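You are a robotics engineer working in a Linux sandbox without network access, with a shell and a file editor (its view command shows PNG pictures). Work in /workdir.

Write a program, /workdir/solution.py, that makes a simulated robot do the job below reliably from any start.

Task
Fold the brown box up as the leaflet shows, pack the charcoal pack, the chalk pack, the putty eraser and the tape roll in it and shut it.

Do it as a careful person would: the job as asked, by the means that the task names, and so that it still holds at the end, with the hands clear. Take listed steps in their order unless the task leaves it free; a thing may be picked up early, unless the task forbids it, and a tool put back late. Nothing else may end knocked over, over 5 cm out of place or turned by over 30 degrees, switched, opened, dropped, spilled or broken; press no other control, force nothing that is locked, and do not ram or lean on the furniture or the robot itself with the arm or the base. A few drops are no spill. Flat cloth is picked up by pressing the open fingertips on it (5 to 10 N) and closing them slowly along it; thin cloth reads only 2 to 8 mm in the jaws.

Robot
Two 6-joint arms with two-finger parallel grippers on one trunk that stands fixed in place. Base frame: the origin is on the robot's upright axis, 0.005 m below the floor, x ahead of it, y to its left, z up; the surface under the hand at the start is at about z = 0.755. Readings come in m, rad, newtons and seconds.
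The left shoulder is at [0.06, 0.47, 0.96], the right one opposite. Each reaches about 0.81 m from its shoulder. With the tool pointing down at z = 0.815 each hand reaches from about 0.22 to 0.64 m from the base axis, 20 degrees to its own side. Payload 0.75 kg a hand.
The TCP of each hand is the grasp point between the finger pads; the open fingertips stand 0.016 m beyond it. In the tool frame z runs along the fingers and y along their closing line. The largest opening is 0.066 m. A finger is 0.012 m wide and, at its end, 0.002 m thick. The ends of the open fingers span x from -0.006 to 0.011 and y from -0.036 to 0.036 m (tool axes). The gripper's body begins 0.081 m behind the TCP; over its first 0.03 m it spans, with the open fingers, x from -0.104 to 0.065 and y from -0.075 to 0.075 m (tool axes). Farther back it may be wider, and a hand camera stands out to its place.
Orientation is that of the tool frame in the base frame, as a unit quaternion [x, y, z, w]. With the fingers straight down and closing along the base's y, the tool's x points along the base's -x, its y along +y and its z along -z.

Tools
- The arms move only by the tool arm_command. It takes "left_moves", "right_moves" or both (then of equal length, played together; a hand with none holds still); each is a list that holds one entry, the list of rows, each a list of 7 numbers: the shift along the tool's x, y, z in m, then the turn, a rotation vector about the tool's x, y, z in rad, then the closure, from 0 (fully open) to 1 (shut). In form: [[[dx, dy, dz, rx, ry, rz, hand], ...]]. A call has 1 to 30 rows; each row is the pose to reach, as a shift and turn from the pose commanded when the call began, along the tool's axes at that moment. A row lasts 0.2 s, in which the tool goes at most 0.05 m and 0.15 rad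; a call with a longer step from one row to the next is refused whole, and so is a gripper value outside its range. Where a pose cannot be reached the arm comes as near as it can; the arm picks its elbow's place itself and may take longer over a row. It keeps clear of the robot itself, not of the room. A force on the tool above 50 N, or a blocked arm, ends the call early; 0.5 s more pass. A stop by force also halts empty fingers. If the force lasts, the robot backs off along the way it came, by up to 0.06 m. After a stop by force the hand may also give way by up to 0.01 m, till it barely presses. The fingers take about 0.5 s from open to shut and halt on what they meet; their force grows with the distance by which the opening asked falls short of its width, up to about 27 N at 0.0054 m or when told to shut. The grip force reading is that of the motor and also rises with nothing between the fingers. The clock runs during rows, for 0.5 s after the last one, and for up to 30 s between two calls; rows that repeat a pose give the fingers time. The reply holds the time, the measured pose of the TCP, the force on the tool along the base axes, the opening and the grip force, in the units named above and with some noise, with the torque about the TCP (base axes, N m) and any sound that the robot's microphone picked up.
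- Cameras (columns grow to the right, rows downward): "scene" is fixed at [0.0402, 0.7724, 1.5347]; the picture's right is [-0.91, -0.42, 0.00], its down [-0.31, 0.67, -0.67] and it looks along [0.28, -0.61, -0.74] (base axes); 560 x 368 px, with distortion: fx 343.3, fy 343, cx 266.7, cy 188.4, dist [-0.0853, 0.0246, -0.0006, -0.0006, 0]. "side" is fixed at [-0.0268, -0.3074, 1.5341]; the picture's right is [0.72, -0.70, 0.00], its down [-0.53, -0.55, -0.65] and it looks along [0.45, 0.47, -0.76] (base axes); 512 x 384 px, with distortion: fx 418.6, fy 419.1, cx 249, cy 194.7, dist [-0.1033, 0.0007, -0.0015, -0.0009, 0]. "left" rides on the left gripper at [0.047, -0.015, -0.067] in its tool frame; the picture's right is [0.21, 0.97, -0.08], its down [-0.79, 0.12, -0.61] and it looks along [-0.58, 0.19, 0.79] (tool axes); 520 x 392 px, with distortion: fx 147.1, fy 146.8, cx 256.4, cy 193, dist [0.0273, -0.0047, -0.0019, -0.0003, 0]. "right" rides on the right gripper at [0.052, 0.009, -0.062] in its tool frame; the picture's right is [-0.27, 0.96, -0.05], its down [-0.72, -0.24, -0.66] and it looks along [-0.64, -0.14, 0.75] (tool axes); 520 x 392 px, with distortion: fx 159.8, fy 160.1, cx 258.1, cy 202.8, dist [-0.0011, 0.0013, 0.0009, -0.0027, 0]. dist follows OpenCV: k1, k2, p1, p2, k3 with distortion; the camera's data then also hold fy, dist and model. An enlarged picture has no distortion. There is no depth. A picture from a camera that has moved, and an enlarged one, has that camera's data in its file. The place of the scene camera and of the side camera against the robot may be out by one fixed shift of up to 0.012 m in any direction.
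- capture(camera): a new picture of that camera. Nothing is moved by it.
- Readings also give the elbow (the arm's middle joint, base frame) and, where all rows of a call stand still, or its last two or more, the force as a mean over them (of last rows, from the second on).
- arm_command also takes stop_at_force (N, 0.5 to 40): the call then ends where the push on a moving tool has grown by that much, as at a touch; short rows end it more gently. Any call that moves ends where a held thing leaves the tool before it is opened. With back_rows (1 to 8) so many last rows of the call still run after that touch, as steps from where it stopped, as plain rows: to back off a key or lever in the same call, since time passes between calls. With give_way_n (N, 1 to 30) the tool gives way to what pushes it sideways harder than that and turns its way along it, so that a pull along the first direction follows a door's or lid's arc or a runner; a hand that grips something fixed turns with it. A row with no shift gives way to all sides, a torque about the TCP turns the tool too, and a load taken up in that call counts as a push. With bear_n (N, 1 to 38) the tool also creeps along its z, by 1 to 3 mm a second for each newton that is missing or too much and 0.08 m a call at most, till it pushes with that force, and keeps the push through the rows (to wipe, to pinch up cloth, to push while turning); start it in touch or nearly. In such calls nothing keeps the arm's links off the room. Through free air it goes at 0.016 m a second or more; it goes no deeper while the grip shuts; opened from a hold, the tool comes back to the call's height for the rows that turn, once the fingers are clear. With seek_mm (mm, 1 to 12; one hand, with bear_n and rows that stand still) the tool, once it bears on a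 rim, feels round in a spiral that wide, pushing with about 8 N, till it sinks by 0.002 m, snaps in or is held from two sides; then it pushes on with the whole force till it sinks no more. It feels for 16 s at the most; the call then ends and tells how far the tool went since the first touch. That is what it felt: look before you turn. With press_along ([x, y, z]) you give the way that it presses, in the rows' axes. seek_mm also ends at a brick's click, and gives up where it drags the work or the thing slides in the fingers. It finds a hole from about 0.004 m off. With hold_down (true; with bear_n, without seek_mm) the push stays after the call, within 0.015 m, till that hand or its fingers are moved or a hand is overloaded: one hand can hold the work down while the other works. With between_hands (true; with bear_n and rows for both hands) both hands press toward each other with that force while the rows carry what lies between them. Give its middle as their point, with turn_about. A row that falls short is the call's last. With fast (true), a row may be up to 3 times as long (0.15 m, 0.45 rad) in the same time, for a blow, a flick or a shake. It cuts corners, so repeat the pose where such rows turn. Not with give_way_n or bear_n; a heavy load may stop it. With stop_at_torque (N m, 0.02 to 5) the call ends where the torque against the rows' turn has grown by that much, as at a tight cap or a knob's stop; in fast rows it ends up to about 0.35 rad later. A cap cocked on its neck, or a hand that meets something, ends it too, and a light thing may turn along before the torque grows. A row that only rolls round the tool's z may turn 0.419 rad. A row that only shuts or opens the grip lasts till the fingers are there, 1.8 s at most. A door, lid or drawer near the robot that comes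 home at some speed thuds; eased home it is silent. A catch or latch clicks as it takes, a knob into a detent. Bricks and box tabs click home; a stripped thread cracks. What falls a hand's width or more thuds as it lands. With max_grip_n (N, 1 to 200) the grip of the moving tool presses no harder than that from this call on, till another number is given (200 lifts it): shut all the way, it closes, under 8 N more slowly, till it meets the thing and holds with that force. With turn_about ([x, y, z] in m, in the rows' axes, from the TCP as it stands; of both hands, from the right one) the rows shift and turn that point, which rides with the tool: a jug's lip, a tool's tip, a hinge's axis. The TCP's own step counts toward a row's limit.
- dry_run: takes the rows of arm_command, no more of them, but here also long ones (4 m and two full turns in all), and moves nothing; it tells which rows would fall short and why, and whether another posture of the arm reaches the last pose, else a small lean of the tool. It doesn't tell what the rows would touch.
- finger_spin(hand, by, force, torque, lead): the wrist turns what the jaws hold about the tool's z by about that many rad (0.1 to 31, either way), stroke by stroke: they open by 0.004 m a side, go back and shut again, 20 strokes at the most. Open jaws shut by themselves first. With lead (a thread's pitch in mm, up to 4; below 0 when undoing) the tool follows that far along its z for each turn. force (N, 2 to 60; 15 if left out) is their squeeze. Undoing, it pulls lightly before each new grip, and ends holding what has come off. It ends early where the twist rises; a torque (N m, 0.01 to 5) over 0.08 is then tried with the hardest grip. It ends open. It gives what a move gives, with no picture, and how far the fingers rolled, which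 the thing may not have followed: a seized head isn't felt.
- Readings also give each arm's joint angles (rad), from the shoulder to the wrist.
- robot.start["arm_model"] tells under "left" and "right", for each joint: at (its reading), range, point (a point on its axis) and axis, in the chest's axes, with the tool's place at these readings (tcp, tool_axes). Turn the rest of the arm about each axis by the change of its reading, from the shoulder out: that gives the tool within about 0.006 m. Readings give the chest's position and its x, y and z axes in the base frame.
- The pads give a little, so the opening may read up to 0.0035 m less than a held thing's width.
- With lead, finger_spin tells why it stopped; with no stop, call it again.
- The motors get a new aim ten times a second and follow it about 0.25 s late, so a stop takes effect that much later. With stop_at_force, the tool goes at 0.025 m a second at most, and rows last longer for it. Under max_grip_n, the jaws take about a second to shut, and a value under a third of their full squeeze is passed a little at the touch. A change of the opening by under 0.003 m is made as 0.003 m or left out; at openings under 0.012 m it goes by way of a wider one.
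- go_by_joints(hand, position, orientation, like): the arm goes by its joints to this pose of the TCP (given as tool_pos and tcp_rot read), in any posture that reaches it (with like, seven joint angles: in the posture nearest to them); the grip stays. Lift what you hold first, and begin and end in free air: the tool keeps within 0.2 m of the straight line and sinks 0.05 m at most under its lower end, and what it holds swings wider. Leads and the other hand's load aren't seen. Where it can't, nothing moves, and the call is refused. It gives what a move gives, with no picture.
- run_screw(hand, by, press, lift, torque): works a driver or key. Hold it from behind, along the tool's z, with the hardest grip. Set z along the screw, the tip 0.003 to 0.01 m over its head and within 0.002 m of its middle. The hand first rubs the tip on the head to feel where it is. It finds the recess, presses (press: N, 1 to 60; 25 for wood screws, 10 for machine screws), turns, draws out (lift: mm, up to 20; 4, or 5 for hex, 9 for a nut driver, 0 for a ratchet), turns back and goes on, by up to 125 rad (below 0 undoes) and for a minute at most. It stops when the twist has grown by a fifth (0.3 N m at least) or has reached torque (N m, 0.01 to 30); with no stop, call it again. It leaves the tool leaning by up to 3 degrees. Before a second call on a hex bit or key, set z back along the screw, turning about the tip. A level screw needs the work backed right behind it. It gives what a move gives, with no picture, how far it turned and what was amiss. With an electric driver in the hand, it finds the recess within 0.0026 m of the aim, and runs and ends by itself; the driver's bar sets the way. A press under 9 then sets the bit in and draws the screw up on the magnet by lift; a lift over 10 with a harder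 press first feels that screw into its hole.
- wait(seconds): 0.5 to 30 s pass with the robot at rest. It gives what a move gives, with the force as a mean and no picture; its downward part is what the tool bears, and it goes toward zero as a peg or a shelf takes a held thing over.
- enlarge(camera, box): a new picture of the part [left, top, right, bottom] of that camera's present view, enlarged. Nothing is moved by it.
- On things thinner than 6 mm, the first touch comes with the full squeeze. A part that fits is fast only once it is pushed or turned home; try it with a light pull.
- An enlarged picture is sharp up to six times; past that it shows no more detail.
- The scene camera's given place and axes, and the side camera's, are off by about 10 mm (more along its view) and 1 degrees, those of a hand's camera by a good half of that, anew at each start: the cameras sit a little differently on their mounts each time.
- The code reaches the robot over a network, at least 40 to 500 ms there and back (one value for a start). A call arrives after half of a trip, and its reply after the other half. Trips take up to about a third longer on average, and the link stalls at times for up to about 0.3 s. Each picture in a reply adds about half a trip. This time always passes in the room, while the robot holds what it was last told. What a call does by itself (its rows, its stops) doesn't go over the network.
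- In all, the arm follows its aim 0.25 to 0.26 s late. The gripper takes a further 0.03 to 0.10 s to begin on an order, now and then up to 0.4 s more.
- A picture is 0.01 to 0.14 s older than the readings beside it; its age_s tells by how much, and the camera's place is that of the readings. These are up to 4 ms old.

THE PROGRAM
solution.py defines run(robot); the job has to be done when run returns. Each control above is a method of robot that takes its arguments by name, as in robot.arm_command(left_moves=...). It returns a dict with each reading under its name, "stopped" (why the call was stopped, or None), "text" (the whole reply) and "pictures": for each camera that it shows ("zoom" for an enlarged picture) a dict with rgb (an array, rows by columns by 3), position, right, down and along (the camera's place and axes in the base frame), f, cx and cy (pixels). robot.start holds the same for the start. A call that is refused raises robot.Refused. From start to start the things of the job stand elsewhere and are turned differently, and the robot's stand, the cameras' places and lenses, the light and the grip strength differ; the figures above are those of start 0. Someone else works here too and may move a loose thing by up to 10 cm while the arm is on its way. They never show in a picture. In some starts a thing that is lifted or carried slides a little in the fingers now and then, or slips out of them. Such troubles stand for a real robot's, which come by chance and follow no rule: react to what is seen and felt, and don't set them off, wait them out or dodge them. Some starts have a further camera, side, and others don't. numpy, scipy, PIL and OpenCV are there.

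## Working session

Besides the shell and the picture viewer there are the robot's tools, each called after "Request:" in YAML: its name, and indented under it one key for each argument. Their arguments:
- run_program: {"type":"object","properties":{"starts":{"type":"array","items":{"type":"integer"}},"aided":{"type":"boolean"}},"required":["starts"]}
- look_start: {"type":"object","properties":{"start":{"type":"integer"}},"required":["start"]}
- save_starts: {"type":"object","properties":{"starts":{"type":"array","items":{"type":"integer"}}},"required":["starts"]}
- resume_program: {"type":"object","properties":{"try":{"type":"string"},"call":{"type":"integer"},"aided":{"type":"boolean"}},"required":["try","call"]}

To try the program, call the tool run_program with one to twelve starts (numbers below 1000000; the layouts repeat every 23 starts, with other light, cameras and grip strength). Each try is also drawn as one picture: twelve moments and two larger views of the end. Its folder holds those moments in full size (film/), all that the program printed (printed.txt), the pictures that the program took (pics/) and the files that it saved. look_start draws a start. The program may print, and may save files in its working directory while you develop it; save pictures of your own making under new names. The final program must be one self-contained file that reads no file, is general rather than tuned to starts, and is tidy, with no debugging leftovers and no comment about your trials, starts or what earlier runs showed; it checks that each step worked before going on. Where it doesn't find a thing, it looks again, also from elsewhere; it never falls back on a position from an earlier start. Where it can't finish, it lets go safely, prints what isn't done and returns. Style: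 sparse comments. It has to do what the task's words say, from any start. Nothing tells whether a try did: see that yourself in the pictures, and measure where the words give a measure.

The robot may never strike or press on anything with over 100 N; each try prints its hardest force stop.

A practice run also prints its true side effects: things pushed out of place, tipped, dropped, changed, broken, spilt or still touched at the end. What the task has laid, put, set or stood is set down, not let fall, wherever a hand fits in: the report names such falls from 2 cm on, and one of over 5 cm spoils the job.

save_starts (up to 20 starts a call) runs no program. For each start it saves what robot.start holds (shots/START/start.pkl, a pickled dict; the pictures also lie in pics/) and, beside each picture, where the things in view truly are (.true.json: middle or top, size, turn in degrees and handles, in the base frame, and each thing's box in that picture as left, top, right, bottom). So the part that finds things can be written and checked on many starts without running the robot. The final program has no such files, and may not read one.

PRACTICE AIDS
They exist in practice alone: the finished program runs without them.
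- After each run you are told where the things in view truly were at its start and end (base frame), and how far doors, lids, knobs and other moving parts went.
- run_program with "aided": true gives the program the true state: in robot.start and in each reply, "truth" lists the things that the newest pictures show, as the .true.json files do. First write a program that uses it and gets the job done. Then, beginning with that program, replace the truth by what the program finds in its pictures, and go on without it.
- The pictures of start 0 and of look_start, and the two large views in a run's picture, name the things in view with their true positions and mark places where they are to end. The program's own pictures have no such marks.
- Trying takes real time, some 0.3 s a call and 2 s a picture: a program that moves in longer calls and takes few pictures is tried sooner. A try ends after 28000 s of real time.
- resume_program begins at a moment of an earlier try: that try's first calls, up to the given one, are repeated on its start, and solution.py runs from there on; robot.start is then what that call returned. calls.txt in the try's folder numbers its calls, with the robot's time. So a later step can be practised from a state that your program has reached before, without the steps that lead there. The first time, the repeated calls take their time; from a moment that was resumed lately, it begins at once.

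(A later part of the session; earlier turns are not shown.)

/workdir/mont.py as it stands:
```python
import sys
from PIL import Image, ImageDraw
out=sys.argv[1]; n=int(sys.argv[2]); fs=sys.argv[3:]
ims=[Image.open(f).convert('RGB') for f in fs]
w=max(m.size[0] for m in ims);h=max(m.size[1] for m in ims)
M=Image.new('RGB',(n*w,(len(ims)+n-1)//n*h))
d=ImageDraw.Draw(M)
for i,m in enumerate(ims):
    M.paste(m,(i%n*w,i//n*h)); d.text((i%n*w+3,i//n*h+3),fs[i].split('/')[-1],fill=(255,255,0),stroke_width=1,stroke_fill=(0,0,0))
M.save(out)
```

View /workdir/v/a.png

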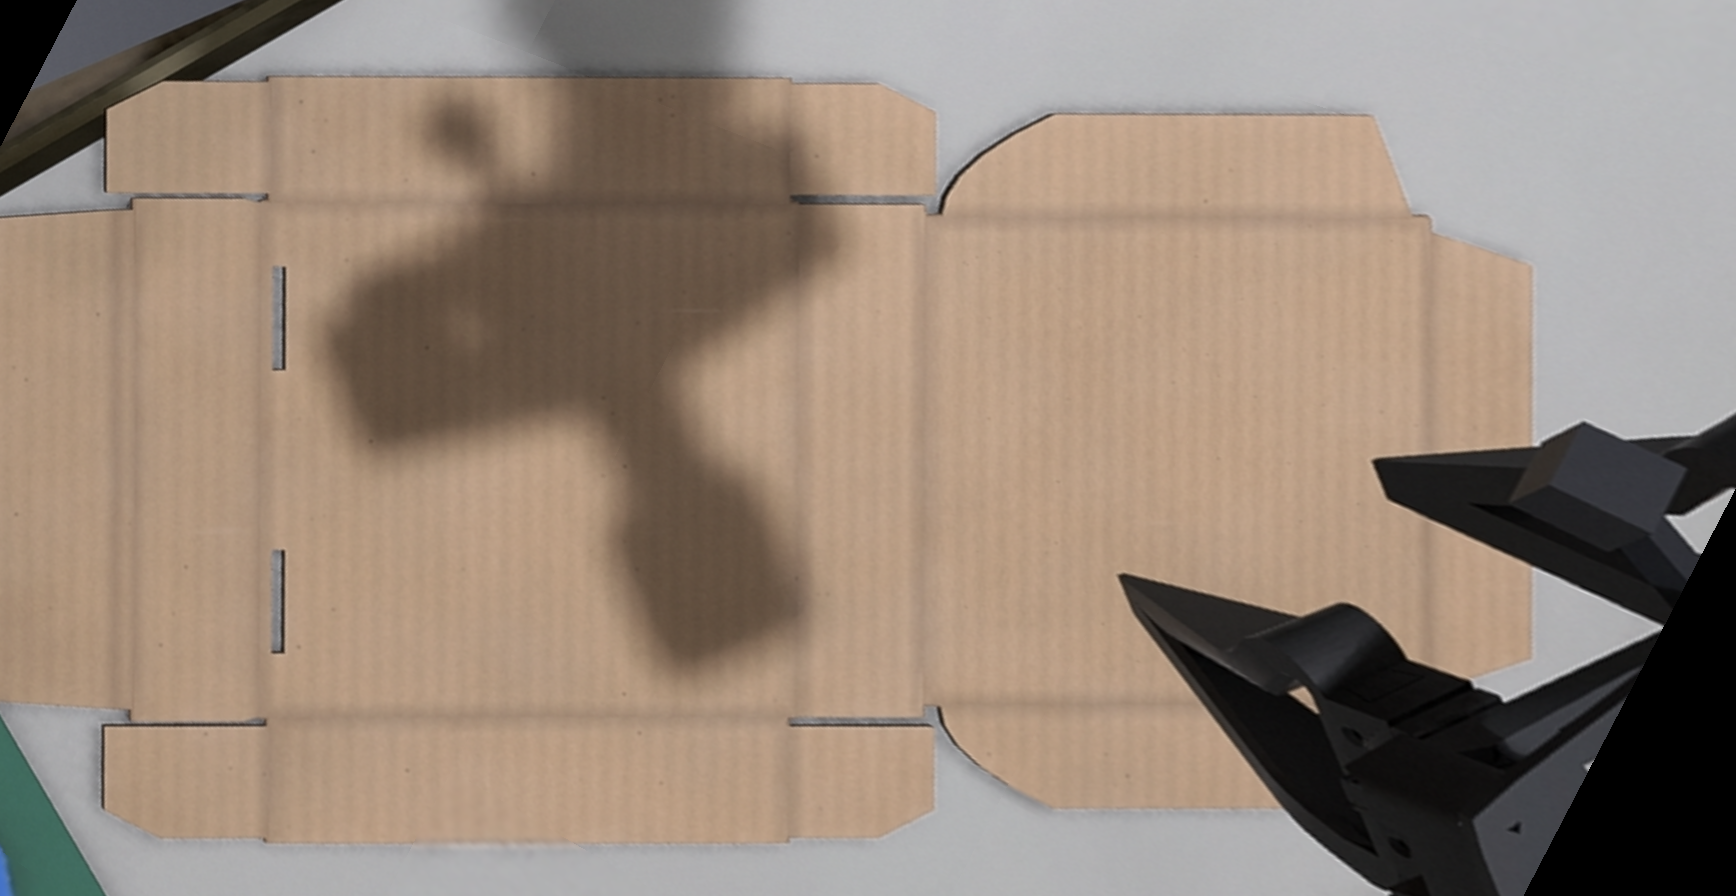

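```bash
cd /workdir
cat > solution.py <<'E'
import numpy as np, json, pickle, time
from PIL import Image
from scipy.spatial.transform import Rotation as Ro
def run(robot):
    def call(name,**k):
        t=time.time()
        try: r=getattr(robot,name)(**k)
        except robot.Refused as e: print(name,'refused',e); return
        f=open('log.txt','a')
        print('==',name,k,round(time.time()-t,2),list(r.get('pictures',{})),file=f); print(r['text'],file=f); print([x for x in r],file=f); return r
    def zoom(cam,P,half,name):
        c=robot.start['pictures'][cam];d=np.array(P)-c['position'];z=d@c['along']
        x=d@c['right']/z*c['f']+c['cx'];y=d@c['down']/z*c['f']+c['cy'];h=half/z*c['f']
        r=call('enlarge',camera=cam,box=[int(x-h),int(y-h),int(x+h),int(y+h)])
        p=r['pictures']['zoom'];Image.fromarray(p['rgb']).save(name+'.png');pickle.dump(p,open(name+'.pkl','wb'))
    call('arm_command',left_moves=[[[0,0,0,0,0,0,0]]])
    call('arm_command',left_moves=[[[0,0,0,0,0,0,0]]])
    call('dry_run',left_moves=[[[0,0,0,0,0,0,0]]])
    call('dry_run',left_moves=[[[-0.5,0,0,0,0,0,0]]])
    call('go_by_joints',hand='left',position=[0.38,0.15,0.9],orientation=[0,1,0,0])
    call('arm_command',left_moves=[[[0,0,0,0,0,0,0]]])
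    call('arm_command',left_moves=[[[0,0,0.02,0,0,0,0]]])
    call('arm_command',left_moves=[[[0,0,-0.02,0,0,0,0]]])
    call('arm_command',left_moves=[[[0.02,0,0,0,0,0,0]]])
    call('arm_command',left_moves=[[[-0.02,0,0,0,0,0,0]]])
    call('wait',seconds=2)
    call('capture',camera='left')
    c=robot.start['pictures']['scene']
    P=np.array([0.36,0.1,0.92]);a=P-c['position'];a/=np.linalg.norm(a)
    z=np.array([0.5,-0.6,-0.3]);z-=a*(z@a);z/=np.linalg.norm(z)
    for k,x in enumerate((a,np.cross(a,z),-a)):
        R=np.c_[x,np.cross(z,x),z]
        r=call('go_by_joints',hand='left',position=list(P),orientation=list(Ro.from_matrix(R).as_quat()))
        zoom('scene',P-0.08*z,0.13,f'g{k}a');zoom('scene',P-0.03*z,0.06,f'g{k}b')
        call('arm_command',left_moves=[[[0,0,0,0,0,0,1]]])
        zoom('scene',P-0.03*z,0.06,f'g{k}c')
        call('arm_command',left_moves=[[[0,0,0,0,0,0,0]]])
    call('go_by_joints',hand='left',position=[0.42,0.07,0.82],orientation=[0,1,0,0])
    call('arm_command',left_moves=[[[0,0,0.005*i,0,0,0,0] for i in range(1,16)]],stop_at_force=6)
    call('arm_command',left_moves=[[[0,0,0,0,0,0,0]]])
    for i in range(4): call('arm_command',left_moves=[[[0,0,0.004,0,0,0,0]]*3])
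    call('arm_command',left_moves=[[[0,0,-0.03,0,0,0,0]]*3])
    call('arm_command',left_moves=[[[0,0,0,0,0,0,0]]*15],bear_n=8,hold_down=True)
    call('arm_command',left_moves=[[[0,0,-0.03,0,0,0,0]]*3])
E
```

```text
(no output)
```

Request:
run_program:
  starts: [2]
  aided: true

```text
start 2: the program ran to its end; ended at 57 s after 40 calls; force stops 0; side effects: none; picture: runs/003_start2/film.png
truly, at the start (base frame, m): brown box middle [0.425, 0.055, 0.745], turned -12.0 degrees; charcoal pack middle [0.48, -0.273, 0.76], turned 85.0 degrees; brown box inside top [0.426, 0.057, 0.746], turned -12.0 degrees; chalk pack middle [0.393, -0.245, 0.76], turned -92.0 degrees; putty eraser middle [0.332, -0.24, 0.759], turned -142.0 degrees; tape roll middle [0.276, -0.197, 0.76], turned 174.0 degrees; brown box left side middle [0.314, 0.078, 0.745], turned to 0.0 degrees (shut 90.0, open 0.0); brown box left front ear middle [0.289, -0.041, 0.745], turned to -0.0 degrees (shut 90.0, open 0.0); brown box front wall middle [0.401, -0.062, 0.745], turned to -0.0 degrees (shut 90.0, open 0.0); brown box wall top middle [0.396, -0.087, 0.745], turned to 0.0 degrees (shut 90.0, open 0.0); brown box inner wall middle [0.391, -0.112, 0.745], turned to 0.0 degrees (shut 90.0, open 0.0); brown box left back ear middle [0.338, 0.194, 0.745], turned to 0.0 degrees (shut 90.0, open 0.0); brown box back wall middle [0.45, 0.172, 0.745], turned to -0.0 degrees (shut 90.0, open 0.0); brown box right side middle [0.537, 0.032, 0.745], turned to 0.0 degrees (shut 90.0, open 0.0); red drape middle [0.322, -0.421, 0.762], its own corners [[0.293, -0.4, 0.744], [0.235, -0.459, 0.76], [0.382, -0.494, 0.744], [0.361, -0.339, 0.744]], 28% lying open; brown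 box right front ear middle [0.512, -0.087, 0.745], turned to -0.0 degrees (shut 90.0, open 0.0)
truly, at the end (base frame, m): brown box middle [0.425, 0.055, 0.745], turned -12.0 degrees; charcoal pack middle [0.48, -0.273, 0.76], turned 85.0 degrees; brown box inside top [0.426, 0.057, 0.746], turned -12.0 degrees; chalk pack middle [0.393, -0.245, 0.76], turned -92.0 degrees; putty eraser middle [0.332, -0.24, 0.759], turned -142.0 degrees; tape roll middle [0.276, -0.197, 0.76], turned 174.0 degrees; brown box left side middle [0.314, 0.078, 0.745], turned to 0.0 degrees (shut 90.0, open 0.0); brown box back wall middle [0.45, 0.172, 0.745], turned to -0.0 degrees (shut 90.0, open 0.0); brown box right side middle [0.537, 0.032, 0.745], turned to 0.0 degrees (shut 90.0, open 0.0); brown box front wall middle [0.401, -0.062, 0.745], turned to -0.0 degrees (shut 90.0, open 0.0); brown box left back ear middle [0.338, 0.194, 0.745], turned to 0.0 degrees (shut 90.0, open 0.0); brown box right back ear middle [0.561, 0.148, 0.745], turned to 0.0 degrees (shut 90.0, open 0.0); brown box wall top middle [0.396, -0.087, 0.745], turned to 0.0 degrees (shut 90.0, open 0.0); brown box left front ear middle [0.289, -0.041, 0.745], turned to -0.0 degrees (shut 90.0, open 0.0); brown box inner wall middle [0.391, -0.112, 0.745], turned to 0.0 degrees (shut 90.0, open 0.0); brown box right front ear middle [0.512, -0.087, 0.745], turned to -0.0 degrees (shut 90.0, open 0.0)
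truly, parts that move: brown box left side turns from 90 (shut) to 0 (open) degrees: 0 at the start, 0 to 0 on the way, 0 at the end; brown box left front ear turns from 90 (shut) to 0 (open) degrees: -0 at the start, -0 to -0 on the way, -0 at the end; brown box front wall turns from 90 (shut) to 0 (open) degrees: -0 at the start, -0 to -0 on the way, -0 at the end; brown box wall top turns from 90 (shut) to 0 (open) degrees: 0 at the start, 0 to 0 on the way, 0 at the end; brown box inner wall turns from 90 (shut) to 0 (open) degrees: 0 at the start, 0 to 0 on the way, 0 at the end; brown box left back ear turns from 90 (shut) to 0 (open) degrees: 0 at the start, 0 to 0 on the way, 0 at the end; brown box back wall turns from 90 (shut) to 0 (open) degrees: -0 at the start, -0 to -0 on the way, -0 at the end; brown box right side turns from 90 (shut) to 0 (open) degrees: 0 at the start, 0 to 0 on the way, 0 at the end
```

```bash
cd /workdir/runs/003_start2; head -24 log.txt; grep -v -E "^(right_|chest|left_elbow|left_joint|left_grip|left_open|left_moment|\[)" log.txt | tail -n +8 | cut -c1-260 | tr '\n' ' ' | sed 's/==/\n==/g; s/left_//g' | grep -v enlarge | cut -c1-520; python3 ../../mont.py ../../v/a.png 3 g*.png
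```

```text
== arm_command {'left_moves': [[[0, 0, 0, 0, 0, 0, 0]]]} 0.45 []
time_s: 0.9
left_tool_pos: [0.3525, 0.0329, 1.0094]
left_tcp_rot: [0.001, 1.0, 0.006, -0.004]
left_ft_force: [0.8, -2.1, 1.0]
left_mean force: [0.69, -1.73, 0.56]
left_moment: [0.08, -0.09, 0.04]
left_opening: 0.0659
left_grip_force: 0.1
left_joint angles: [0.981, 0.672, 0.0, 0.726, 0.002, 1.759, 0.979]
left_elbow: [0.1899, 0.2759, 1.1579]
right_tool_pos: [0.3778, -0.3493, 1.0706]
right_tcp_rot: [-0.001, 1.0, -0.002, -0.004]
right_ft_force: [1.1, 0.6, 0.9]
right_mean force: [0.87, -0.04, 0.78]
right_moment: [0.08, 0.1, -0.03]
right_opening: 0.0659
right_grip_force: 0.1
right_joint angles: [0.363, -0.058, 0.0, 1.604, 0.0, 1.606, 0.361]
right_elbow: [0.0991, -0.4549, 1.2629]
left joints allow a turn about the tool's z of: [4.014, -1.92]
chest position: [0.0001, 0.0001, 0.9601]
chest axes: [[1.0, 0.0, 0.0], [0.0, 1.0, 0.0], [0.0, 0.0, 1.0]]
['stopped', 'text', 'time_s', 'left_tool_pos', 'left_tcp_rot', 'left_ft_force', 'left_mean force', 'left_moment', 'left_opening', 'left_grip_force', 'left_joint angles', 'left_elbow', 'right_tool_pos', 'right_tcp_rot', 'right_ft_force', 'right_mean force', 'right_moment', 'right_opening', 'right_grip_force', 'right_joint angles', 'right_elbow', "left joints allow a turn about the tool's z of", 'chest position', 'chest axes', 'truth', 'pictures']

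== arm_command {'moves': [[[0, 0, 0, 0, 0, 0, 0]]]} 0.52 [] time_s: 2.1 tool_pos: [0.3525, 0.0329, 1.0094] tcp_rot: [0.001, 1.0, 0.006, -0.004] ft_force: [1.1, -2.1, 0.8] mean force: [1.14, -2.22, 0.91] left joints allow a turn about the tool's z of: [4.014, -1.92] 
== dry_run {'moves': [[[0, 0, 0, 0, 0, 0, 0]]]} 0.23 [] every row is in reach 
== dry_run {'moves': [[[-0.5, 0, 0, 0, 0, 0, 0]]]} 0.25 [] left hand would fall short: row 1 (row 1: the arm is stretched; short by 0.459 m and 0.0 rad; no clear posture reaches the last pose from here) 
== go_by_joints {'hand': 'left', 'position': [0.38, 0.15, 0.9], 'orientation': [0, 1, 0, 0]} 0.96 [] time_s: 4.9 tool_pos: [0.3761, 0.1506, 0.8806] tcp_rot: [0.001, 1.0, 0.018, -0.017] ft_force: [14.5, -15.7, -2.2] 
== arm_command {'moves': [[[0, 0, 0, 0, 0, 0, 0]]]} 0.51 [] time_s: 6.0 tool_pos: [0.3759, 0.1508, 0.8805] tcp_rot: [0.001, 1.0, 0.017, -0.017] ft_force: [14.8, -15.5, -2.7] mean force: [13.99, -15.26, -2.02] left joints allow a turn about the tool's z of: [3.84, -2.269] 
== arm_command {'moves': [[[0, 0, 0.02, 0, 0, 0, 0]]]} 0.7 [] time_s: 7.1 tool_pos: [0.3775, 0.1495, 0.8734] tcp_rot: [0.001, 1.0, 0.008, -0.008] ft_force: [5.7, -7.4, 3.8] left joints allow a turn about the tool's z of: [3.84, -2.269] 
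== arm_command {'moves': [[[0, 0, -0.02, 0, 0, 0, 0]]]} 0.5 [] time_s: 8.2 tool_pos: [0.3738, 0.1535, 0.8768] tcp_rot: [0.001, 1.0, 0.019, -0.019] ft_force: [-2.0, -0.3, -9.1] left joints allow a turn about the tool's z of: [3.84, -2.269] 
== arm_command {'moves': [[[0.02, 0, 0, 0, 0, 0, 0]]]} 0.53 [] time_s: 9.3 tool_pos: [0.3592, 0.153, 0.8817] tcp_rot: [0.001, 1.0, 0.017, -0.017] ft_force: [14.4, -14.4, -2.4] left joints allow a turn about the tool's z of: [3.84, -2.094] 
== arm_command {'moves': [[[-0.02, 0, 0, 0, 0, 0, 0]]]} 0.51 [] time_s: 10.4 tool_pos: [0.376, 0.1508, 0.8946] tcp_rot: [0.001, 1.0, 0.005, -0.005] ft_force: [-12.6, 11.6, -1.4] left joints allow a turn about the tool's z of: [3.84, -2.269] 
== wait {'seconds': 2} 1.16 [] time_s: 13.3 tool_pos: [0.3765, 0.1502, 0.8951] tcp_rot: [0.001, 1.0, 0.005, -0.005] ft_force: [-12.7, 11.9, -1.5] mean force: [-13.01, 12.18, -1.7] 
== capture {'camera': 'left'} 0.7 ['left'] taken 
== go_by_joints {'hand': 'left', 'position': [np.float64(0.36), np.float64(0.1), np.float64(0.92)], 'orientation': [np.float64(0.5713130413176691), np.float64(0.5688234933134112), np.float64(-0.08208153712080343), np.float64(0.5859213799981777)]} 1.55 [] time_s: 17.1 tool_pos: [0.3601, 0.1018, 0.902] tcp_rot: [0.579, 0.58, -0.08, 0.568] ft_force: [8.5, -9.4, -9.7] 
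== arm_command {'moves': [[[0, 0, 0, 0, 0, 0, 1]]]} 0.78 [] time_s: 20.0 tool_pos: [0.3595, 0.1017, 0.903] tcp_rot: [0.578, 0.579, -0.079, 0.57] ft_force: [7.4, -7.4, -7.4] mean force: [8.58, -8.66, -8.65] left joints allow a turn about the tool's z of: [2.443, -3.665] 
== arm_command {'moves': [[[0, 0, 0, 0, 0, 0, 0]]]} 0.78 [] time_s: 22.1 tool_pos: [0.3587, 0.1006, 0.904] tcp_rot: [0.579, 0.575, -0.082, 0.572] ft_force: [6.0, -10.4, -6.3] mean force: [6.41, -8.99, -8.78] left joints allow a turn about the tool's z of: [2.443, -3.665] 
== go_by_joints {'hand': 'left', 'position': [np.float64(0.36), np.float64(0.1), np.float64(0.92)], 'orientation': [np.float64(0.0017603762759001887), np.float64(0.8061982751161679), np.float64(-0.47234939254722685), np.float64(0.3562685695305561)]} 1.04 [] time_s: 24.4 tool_pos: [0.3587, 0.1009, 0.9037] tcp_rot: [0.003, 0.817, -0.461, 0.346] ft_force: [6.2, -9.7, -6.7] 
== arm_command {'moves': [[[0, 0, 0, 0, 0, 0, 1]]]} 1.01 [] time_s: 27.8 tool_pos: [0.3587, 0.1009, 0.9037] tcp_rot: [0.002, 0.817, -0.462, 0.345] ft_force: [5.8, -6.0, -11.9] mean force: [5.8, -6.78, -10.56] left joints allow a turn about the tool's z of: [4.014, -2.094] 
== arm_command {'moves': [[[0, 0, 0, 0, 0, 0, 0]]]} 0.82 [] time_s: 30.0 tool_pos: [0.3587, 0.1009, 0.9037] tcp_rot: [0.002, 0.817, -0.462, 0.345] ft_force: [7.1, -6.8, -11.4] mean force: [6.12, -6.24, -10.91] left joints allow a turn about the tool's z of: [4.014, -2.094] 
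== go_by_joints {'hand': 'left', 'position': [np.float64(0.36), np.float64(0.1), np.float64(0.92)], 'orientation': [np.float64(0.5688234933134112), np.float64(-0.5713130413176691), np.float64(0.5859213799981777), np.float64(0.08208153712080343)]} 1.09 [] time_s: 32.3 tool_pos: [0.3599, 0.1016, 0.9043] tcp_rot: [-0.575, 0.579, -0.572, -0.077] ft_force: [7.2, -8.1, -7.1] 
== arm_command {'moves': [[[0, 0, 0, 0, 0, 0, 1]]]} 0.8 [] time_s: 35.2 tool_pos: [0.3594, 0.1016, 0.904] tcp_rot: [0.578, -0.577, 0.572, 0.08] ft_force: [8.4, -9.2, -7.5] mean force: [7.09, -8.04, -8.35] left joints allow a turn about the tool's z of: [5.585, -0.524] 
== arm_command {'moves': [[[0, 0, 0, 0, 0, 0, 0]]]} 0.79 [] time_s: 37.4 tool_pos: [0.3597, 0.1018, 0.904] tcp_rot: [0.578, -0.577, 0.572, 0.079] ft_force: [6.9, -4.3, -11.6] mean force: [7.1, -6.14, -10.07] left joints allow a turn about the tool's z of: [5.585, -0.524] 
== go_by_joints {'hand': 'left', 'position': [0.42, 0.07, 0.82], 'orientation': [0, 1, 0, 0]} 1.77 [] time_s: 40.7 tool_pos: [0.4167, 0.0725, 0.8128] tcp_rot: [-0.001, 1.0, 0.007, -0.005] ft_force: [-16.4, 16.8, 1.2] 
== arm_command {'moves': [[[0, 0, 0.005, 0, 0, 0, 0], [0, 0, 0.01, 0, 0, 0, 0], [0, 0, 0.015, 0, 0, 0, 0], [0, 0, 0.02, 0, 0, 0, 0], [0, 0, 0.025, 0, 0, 0, 0], [0, 0, 0.03, 0, 0, 0, 0], [0, 0, 0.035, 0, 0, 0, 0], [0, 0, 0.04, 0, 0, 0, 0], [0, 0, 0.045, 0, time_s: 42.7 tool_pos: [0.4181, 0.0712, 0.7986] tcp_rot: [-0.001, 1.0, 0.005, -0.004] ft_force: [1.1, -0.8, -3.4] left joints allow a turn about the tool's z of: [3.84, -2.094] stopped in row 5 (left hand): the force on the tool changed by as much as was asked; th
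== arm_command {'moves': [[[0, 0, 0, 0, 0, 0, 0]]]} 0.69 [] time_s: 43.8 tool_pos: [0.4181, 0.0712, 0.7986] tcp_rot: [-0.001, 1.0, 0.005, -0.004] ft_force: [0.6, -1.5, -3.3] mean force: [0.78, -0.61, -2.86] left joints allow a turn about the tool's z of: [3.84, -2.094] 
== arm_command {'moves': [[[0, 0, 0.004, 0, 0, 0, 0], [0, 0, 0.004, 0, 0, 0, 0], [0, 0, 0.004, 0, 0, 0, 0]]]} 0.69 [] time_s: 45.3 tool_pos: [0.4181, 0.0712, 0.7986] tcp_rot: [-0.001, 1.0, 0.005, -0.004] ft_force: [0.6, -0.9, 0.0] mean force: [0.11, -0.54, 0.24] left joints allow a turn about the tool's z of: [3.84, -2.094] 
== arm_command {'moves': [[[0, 0, 0.004, 0, 0, 0, 0], [0, 0, 0.004, 0, 0, 0, 0], [0, 0, 0.004, 0, 0, 0, 0]]]} 0.71 [] time_s: 46.8 tool_pos: [0.419, 0.0703, 0.7979] tcp_rot: [-0.001, 1.0, 0.003, -0.002] ft_force: [6.9, -8.7, 2.2] mean force: [7.95, -8.84, 2.42] left joints allow a turn about the tool's z of: [3.84, -2.094] 
== arm_command {'moves': [[[0, 0, 0.004, 0, 0, 0, 0], [0, 0, 0.004, 0, 0, 0, 0], [0, 0, 0.004, 0, 0, 0, 0]]]} 0.68 [] time_s: 48.3 tool_pos: [0.4197, 0.0693, 0.7977] tcp_rot: [-0.001, 1.0, 0.0, 0.0] ft_force: [-0.8, -0.3, 2.9] mean force: [1.81, -1.76, 3.43] left joints allow a turn about the tool's z of: [3.84, -2.094] 
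== arm_command {'moves': [[[0, 0, 0.004, 0, 0, 0, 0], [0, 0, 0.004, 0, 0, 0, 0], [0, 0, 0.004, 0, 0, 0, 0]]]} 0.84 [] time_s: 49.8 tool_pos: [0.4208, 0.0682, 0.7969] tcp_rot: [-0.001, 1.0, -0.003, 0.003] ft_force: [2.9, -3.1, 5.9] mean force: [2.31, -3.06, 5.03] left joints allow a turn about the tool's z of: [3.84, -2.094] 
== arm_command {'moves': [[[0, 0, -0.03, 0, 0, 0, 0], [0, 0, -0.03, 0, 0, 0, 0], [0, 0, -0.03, 0, 0, 0, 0]]]} 0.65 [] time_s: 51.2 tool_pos: [0.4147, 0.0751, 0.7995] tcp_rot: [-0.001, 1.0, 0.017, -0.014] ft_force: [-3.2, 3.9, -8.3] mean force: [-2.76, 4.17, -7.16] left joints allow a turn about the tool's z of: [3.84, -2.094] 
== arm_command {'moves': [[[0, 0, 0, 0, 0, 0, 0], [0, 0, 0, 0, 0, 0, 0], [0, 0, 0, 0, 0, 0, 0], [0, 0, 0, 0, 0, 0, 0], [0, 0, 0, 0, 0, 0, 0], [0, 0, 0, 0, 0, 0, 0], [0, 0, 0, 0, 0, 0, 0], [0, 0, 0, 0, 0, 0, 0], [0, 0, 0, 0, 0, 0, 0], [0, 0, 0, 0, 0, 0, 0] time_s: 55.2 tool_pos: [0.4207, 0.0687, 0.7754] tcp_rot: [-0.001, 1.0, -0.001, 0.001] ft_force: [-1.0, 2.0, 4.9] mean force: [3.82, -3.6, 1.85] still pressing with: 8 left joints allow a turn about the tool's z of: [3.84, -2.094] 
== arm_command {'moves': [[[0, 0, -0.03, 0, 0, 0, 0], [0, 0, -0.03, 0, 0, 0, 0], [0, 0, -0.03, 0, 0, 0, 0]]]} 0.88 [] time_s: 56.7 tool_pos: [0.4147, 0.0751, 0.7755] tcp_rot: [-0.001, 1.0, 0.017, -0.014] ft_force: [1.2, 0.2, -8.2] mean force: [3.35, -2.95, -8.11] left joints allow a turn about the tool's z of: [3.84, -2.094] 
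```

View /workdir/v/a.png

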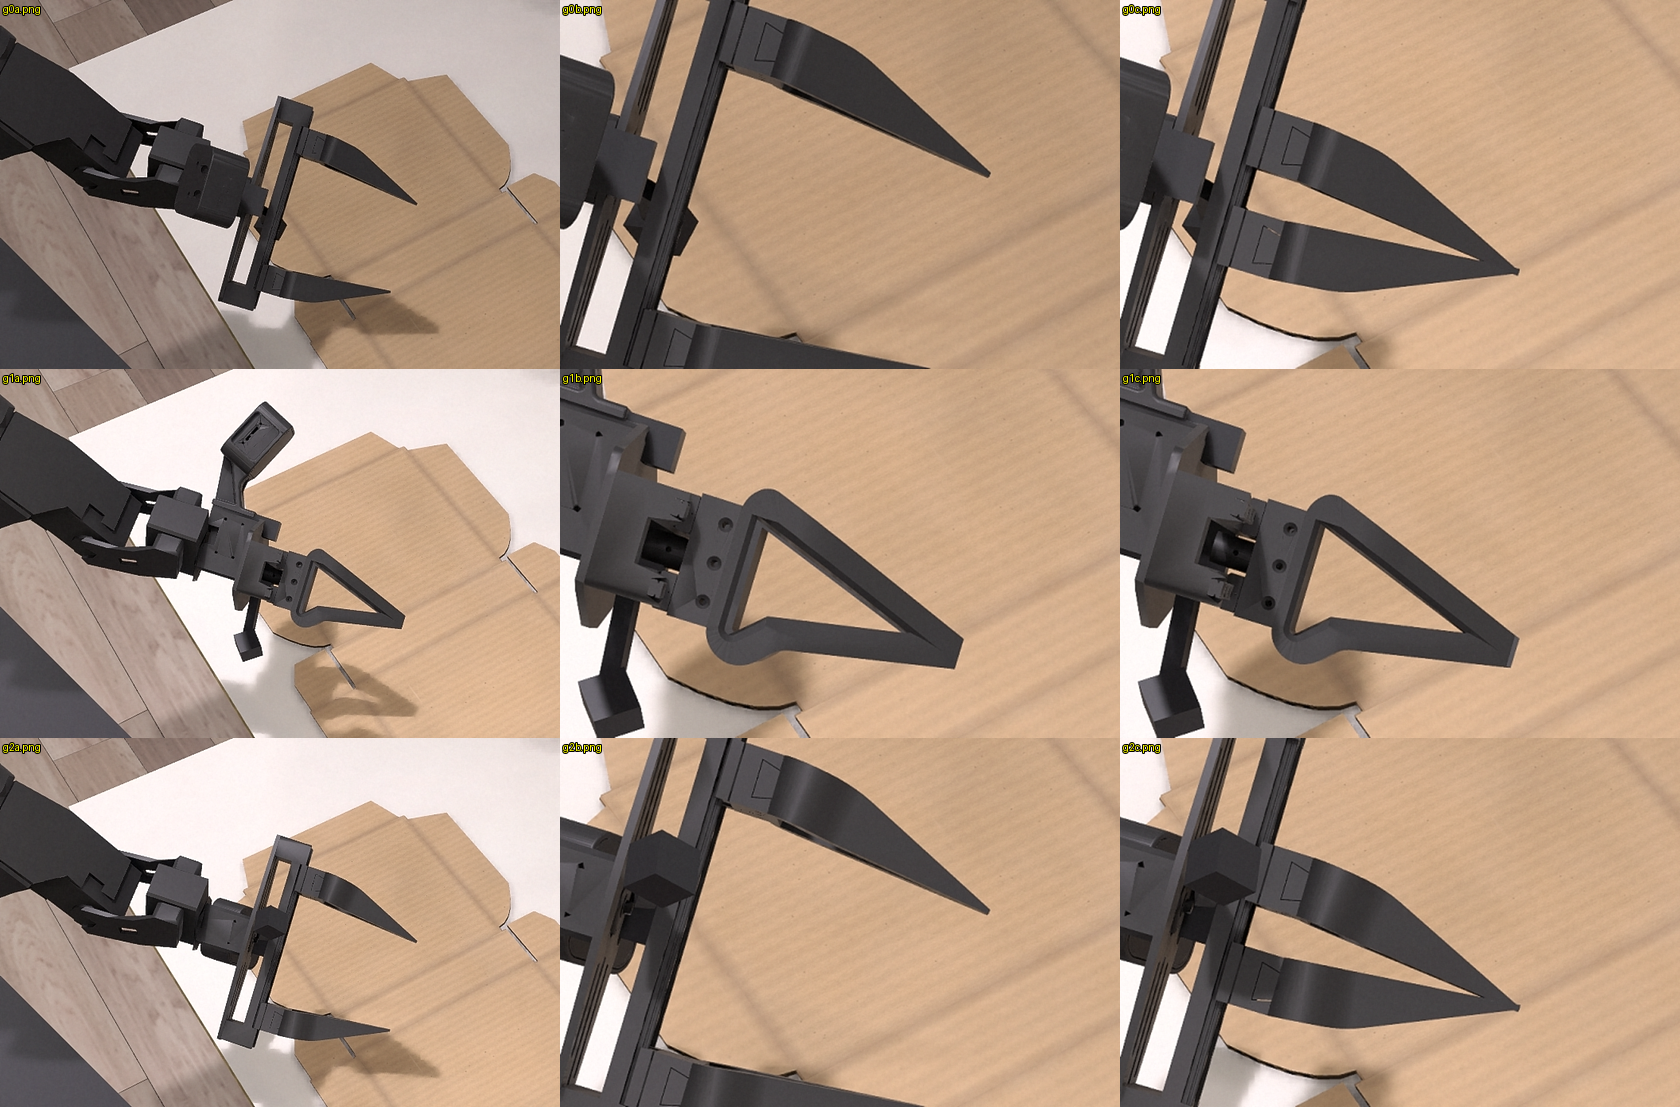

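```bash
cd /workdir; mkdir -p src; cat > src/kin.py <<'E'
import math

import cv2
import numpy as np
from scipy import ndimage
from scipy.optimize import least_squares
from scipy.spatial.transform import Rotation

MM = 1e-3
DEG = math.pi / 180
EX, EY, EZ = np.eye(3)


def unit(v):
    return np.asarray(v, float) / np.linalg.norm(v)


def rot(vector):
    return cv2.Rodrigues(np.asarray(vector, float).reshape(3, 1))[0]


def rotvec(R):
    return Rotation.from_matrix(R).as_rotvec()


def pose(R=None, p=(0, 0, 0)):
    T = np.eye(4)
    if R is not None:
        T[:3, :3] = R
    T[:3, 3] = p
    return T


def inv(T):
    return pose(T[:3, :3].T, -T[:3, :3].T @ T[:3, 3])


def apply(T, points):
    return np.asarray(points, float) @ T[:3, :3].T + T[:3, 3]


def turn_about(point, vector):
    R = rot(vector)
    return pose(R, point - R @ point)


def wrap(angle, period=2 * math.pi):
    return (angle + period / 2) % period - period / 2


def blend(A, B, s):
    return pose(A[:3, :3] @ rot(s * rotvec(A[:3, :3].T @ B[:3, :3])), (1 - s) * A[:3, 3] + s * B[:3, 3])


class Kinematics:
    UPPER, CRANK, FORE, HAND = 0.305853, 0.195953, 0.3, 0.199744
    TOOL = np.array([[0., 0, 1], [0, 1, 0], [-1, 0, 0]])

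    def __init__(self, model, chest):
        self.shoulder = np.round(np.add(model['point'][1], chest), 3)
        self.sense = model['axis'][0][2]
        self.low, self.high = np.delete(np.array(model['range']), 2, 0).T

    def chain(self, q):
        s = self.sense
        waist = rot(EZ * s * q[0])
        elbow = self.shoulder + waist @ rot(EY * (q[1] + self.CRANK)) @ EZ * self.UPPER
        fore = waist @ rot(EY * (q[1] + q[2] - math.pi / 2)) @ rot(EX * s * q[3])
        wrist = elbow + fore[:, 0] * self.FORE
        hand = fore @ rot(EY * q[4]) @ rot(EX * s * q[5])
        axes = np.array([s * EZ, waist[:, 1], waist[:, 1], s * fore[:, 0], fore[:, 1], s * hand[:, 0]])
        points = np.array([self.shoulder, self.shoulder, elbow, wrist, wrist, wrist])
        return pose(hand @ self.TOOL, wrist + hand[:, 0] * self.HAND), axes, points

    def forward(self, q):
        return self.chain(q)[0]

    def jacobian(self, q):
        T, axes, points = self.chain(q)
        return np.vstack([np.cross(axes, T[:3, 3] - points).T, axes.T])

    def inverse(self, T):
        s = self.sense
        d = T[:3, 3] - T[:3, 2] * self.HAND - self.shoulder
        span = np.linalg.norm(d)
        a, b = self.UPPER, self.FORE
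        if not 0.05 < span < a + b - 1e-4:
            return None
        heading = math.atan2(d[1], d[0])
        upper = math.atan2(math.hypot(d[0], d[1]), d[2]) - math.acos((a * a + span ** 2 - b * b) / (2 * a * span))
        bend = math.acos((span ** 2 - a * a - b * b) / (2 * a * b))
        W = (rot(EZ * heading) @ rot(EY * (upper + bend - math.pi / 2))).T @ T[:3, :3] @ self.TOOL.T
        return np.array([s * heading, upper - self.CRANK, bend + self.CRANK, s * math.atan2(W[1, 0], -W[2, 0]),
                         math.acos(np.clip(W[0, 0], -1, 1)), s * math.atan2(W[0, 1], W[0, 2])])

    def margin(self, T):
        q = self.inverse(T)
        return -1.0 if q is None else min((q - self.low).min(), (self.high - q).min(), q[2] - self.CRANK - 0.15, q[4] - 0.15)
E
cat > src/e1.py <<'E'
import pickle,time
def run(robot):
    S=robot.start
    b=[t for t in S['truth'] if t['name']=='brown box'][0]
    c=np.array(b['centre']);rng=np.random.default_rng(1)
    D=np.diag([-1.,1,-1]);log=[]
    for h in ('left','right'):
        K=Kinematics(S['arm_model'][h],S['chest position'])
        T0=pose(D,np.array(S[h+'_tool_pos']));T0[2,3]=1.0
        r=robot.go_by_joints(hand=h,position=list(T0[:3,3]),orientation=[0,1,0,0])
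        cmd=T0
        def go(q,grip,pic,hold=0,slow=1):
            nonlocal cmd
            q0=K.inverse(cmd);T=K.forward(q)
            n=int(max(np.abs(q-q0).sum()/0.14,np.linalg.norm(T[:3,3]-cmd[:3,3])/0.03))*slow+slow
            Ts=[K.forward(q0+(q-q0)*(i+1)/n) for i in range(n)]+[T]*hold
            for i in range(0,len(Ts),30):
                rows=[[*(inv(cmd)@t)[:3,3],*rotvec((inv(cmd)@t)[:3,:3]),grip] for t in Ts[i:i+30]]
                t0=time.time()
                r=robot.arm_command(**{h+'_moves':[np.array(rows).tolist()]});cmd=Ts[i:i+30][-1]
                if r['stopped']: print(r['text'])
            e=dict(h=h,q=q,q0=q0,r={k:v for k,v in r.items() if k!='truth'},n=n,hold=hold,dt=time.time()-t0)
            if pic: e['pic']=robot.capture(camera=h)['pictures'][h]
            log.append(e)
        for k in range(30 if h=='left' else 14):
            for tr in range(5000):
                p=c+rng.uniform([-0.1,-0.15,0.06],[0.05,0.2,0.18]) if h=='left' else c+rng.uniform([-0.1,-0.2,0.07],[0.05,0.05,0.18])
                R=rot(np.r_[rng.uniform(-0.6,0.6,2),0])@rot(EZ*rng.uniform(-2,2))@D
                T=pose(R,p)
                if K.margin(T)>0.25 and R[0,2]>-0.25: break
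            else: continue
            q=K.inverse(T);g=rng.choice([0,0,1,0.5])
            go(q,g,True,hold=int(rng.choice([0,4])))
            if k%2==0:
                go(q+rng.normal(0,1,6)*[.03,.02,.03,.05,.05,.05],g,True,hold=int(rng.choice([0,4])))
                go(q,g,False)
                go(q,g,False,hold=5)
        go(K.inverse(pose(D,[0.3,0.45 if h=='left' else -0.4,1.05])),0,False)
    pickle.dump((S,log),open('log.pkl','wb'))
E
cat src/kin.py src/e1.py > solution.py
python3 - <<'E'
import sys,pickle;sys.path.insert(0,'src')
from kin import *
d=pickle.load(open('shots/0/start.pkl','rb'))
for h in('left','right'):
    m=d['arm_model'][h];K=Kinematics(m,d['chest position']);q=np.delete(m['at'],2)
    print(K.forward(q).round(4),m['tcp'],m['tool_axes'],K.inverse(K.forward(q+.1))-q)
E
```

```text
[[-1.0000e+00  8.0000e-04 -8.0000e-03  3.1140e-01]
 [ 8.0000e-04  9.9990e-01  1.0900e-02  1.6970e-01]
 [ 8.0000e-03  1.0900e-02 -9.9990e-01  1.0776e+00]
 [ 0.0000e+00  0.0000e+00  0.0000e+00  1.0000e+00]] [0.3115, 0.1697, 0.1176] [[-1.0, 0.0, 0.0072], [0.0001, 0.9999, 0.0108], [-0.0072, 0.0108, -0.9999]] [0.1 0.1 0.1 0.1 0.1 0.1]
[[-1.0000e+00 -8.0000e-04 -6.7000e-03  3.2430e-01]
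 [-7.0000e-04  9.9990e-01 -1.0300e-02 -1.4260e-01]
 [ 6.7000e-03 -1.0300e-02 -9.9990e-01  1.0223e+00]
 [ 0.0000e+00  0.0000e+00  0.0000e+00  1.0000e+00]] [0.3244, -0.1426, 0.0623] [[-1.0, 0.0, 0.0059], [0.0, 0.9999, -0.0101], [-0.0059, -0.0101, -0.9999]] [0.1 0.1 0.1 0.1 0.1 0.1]
```

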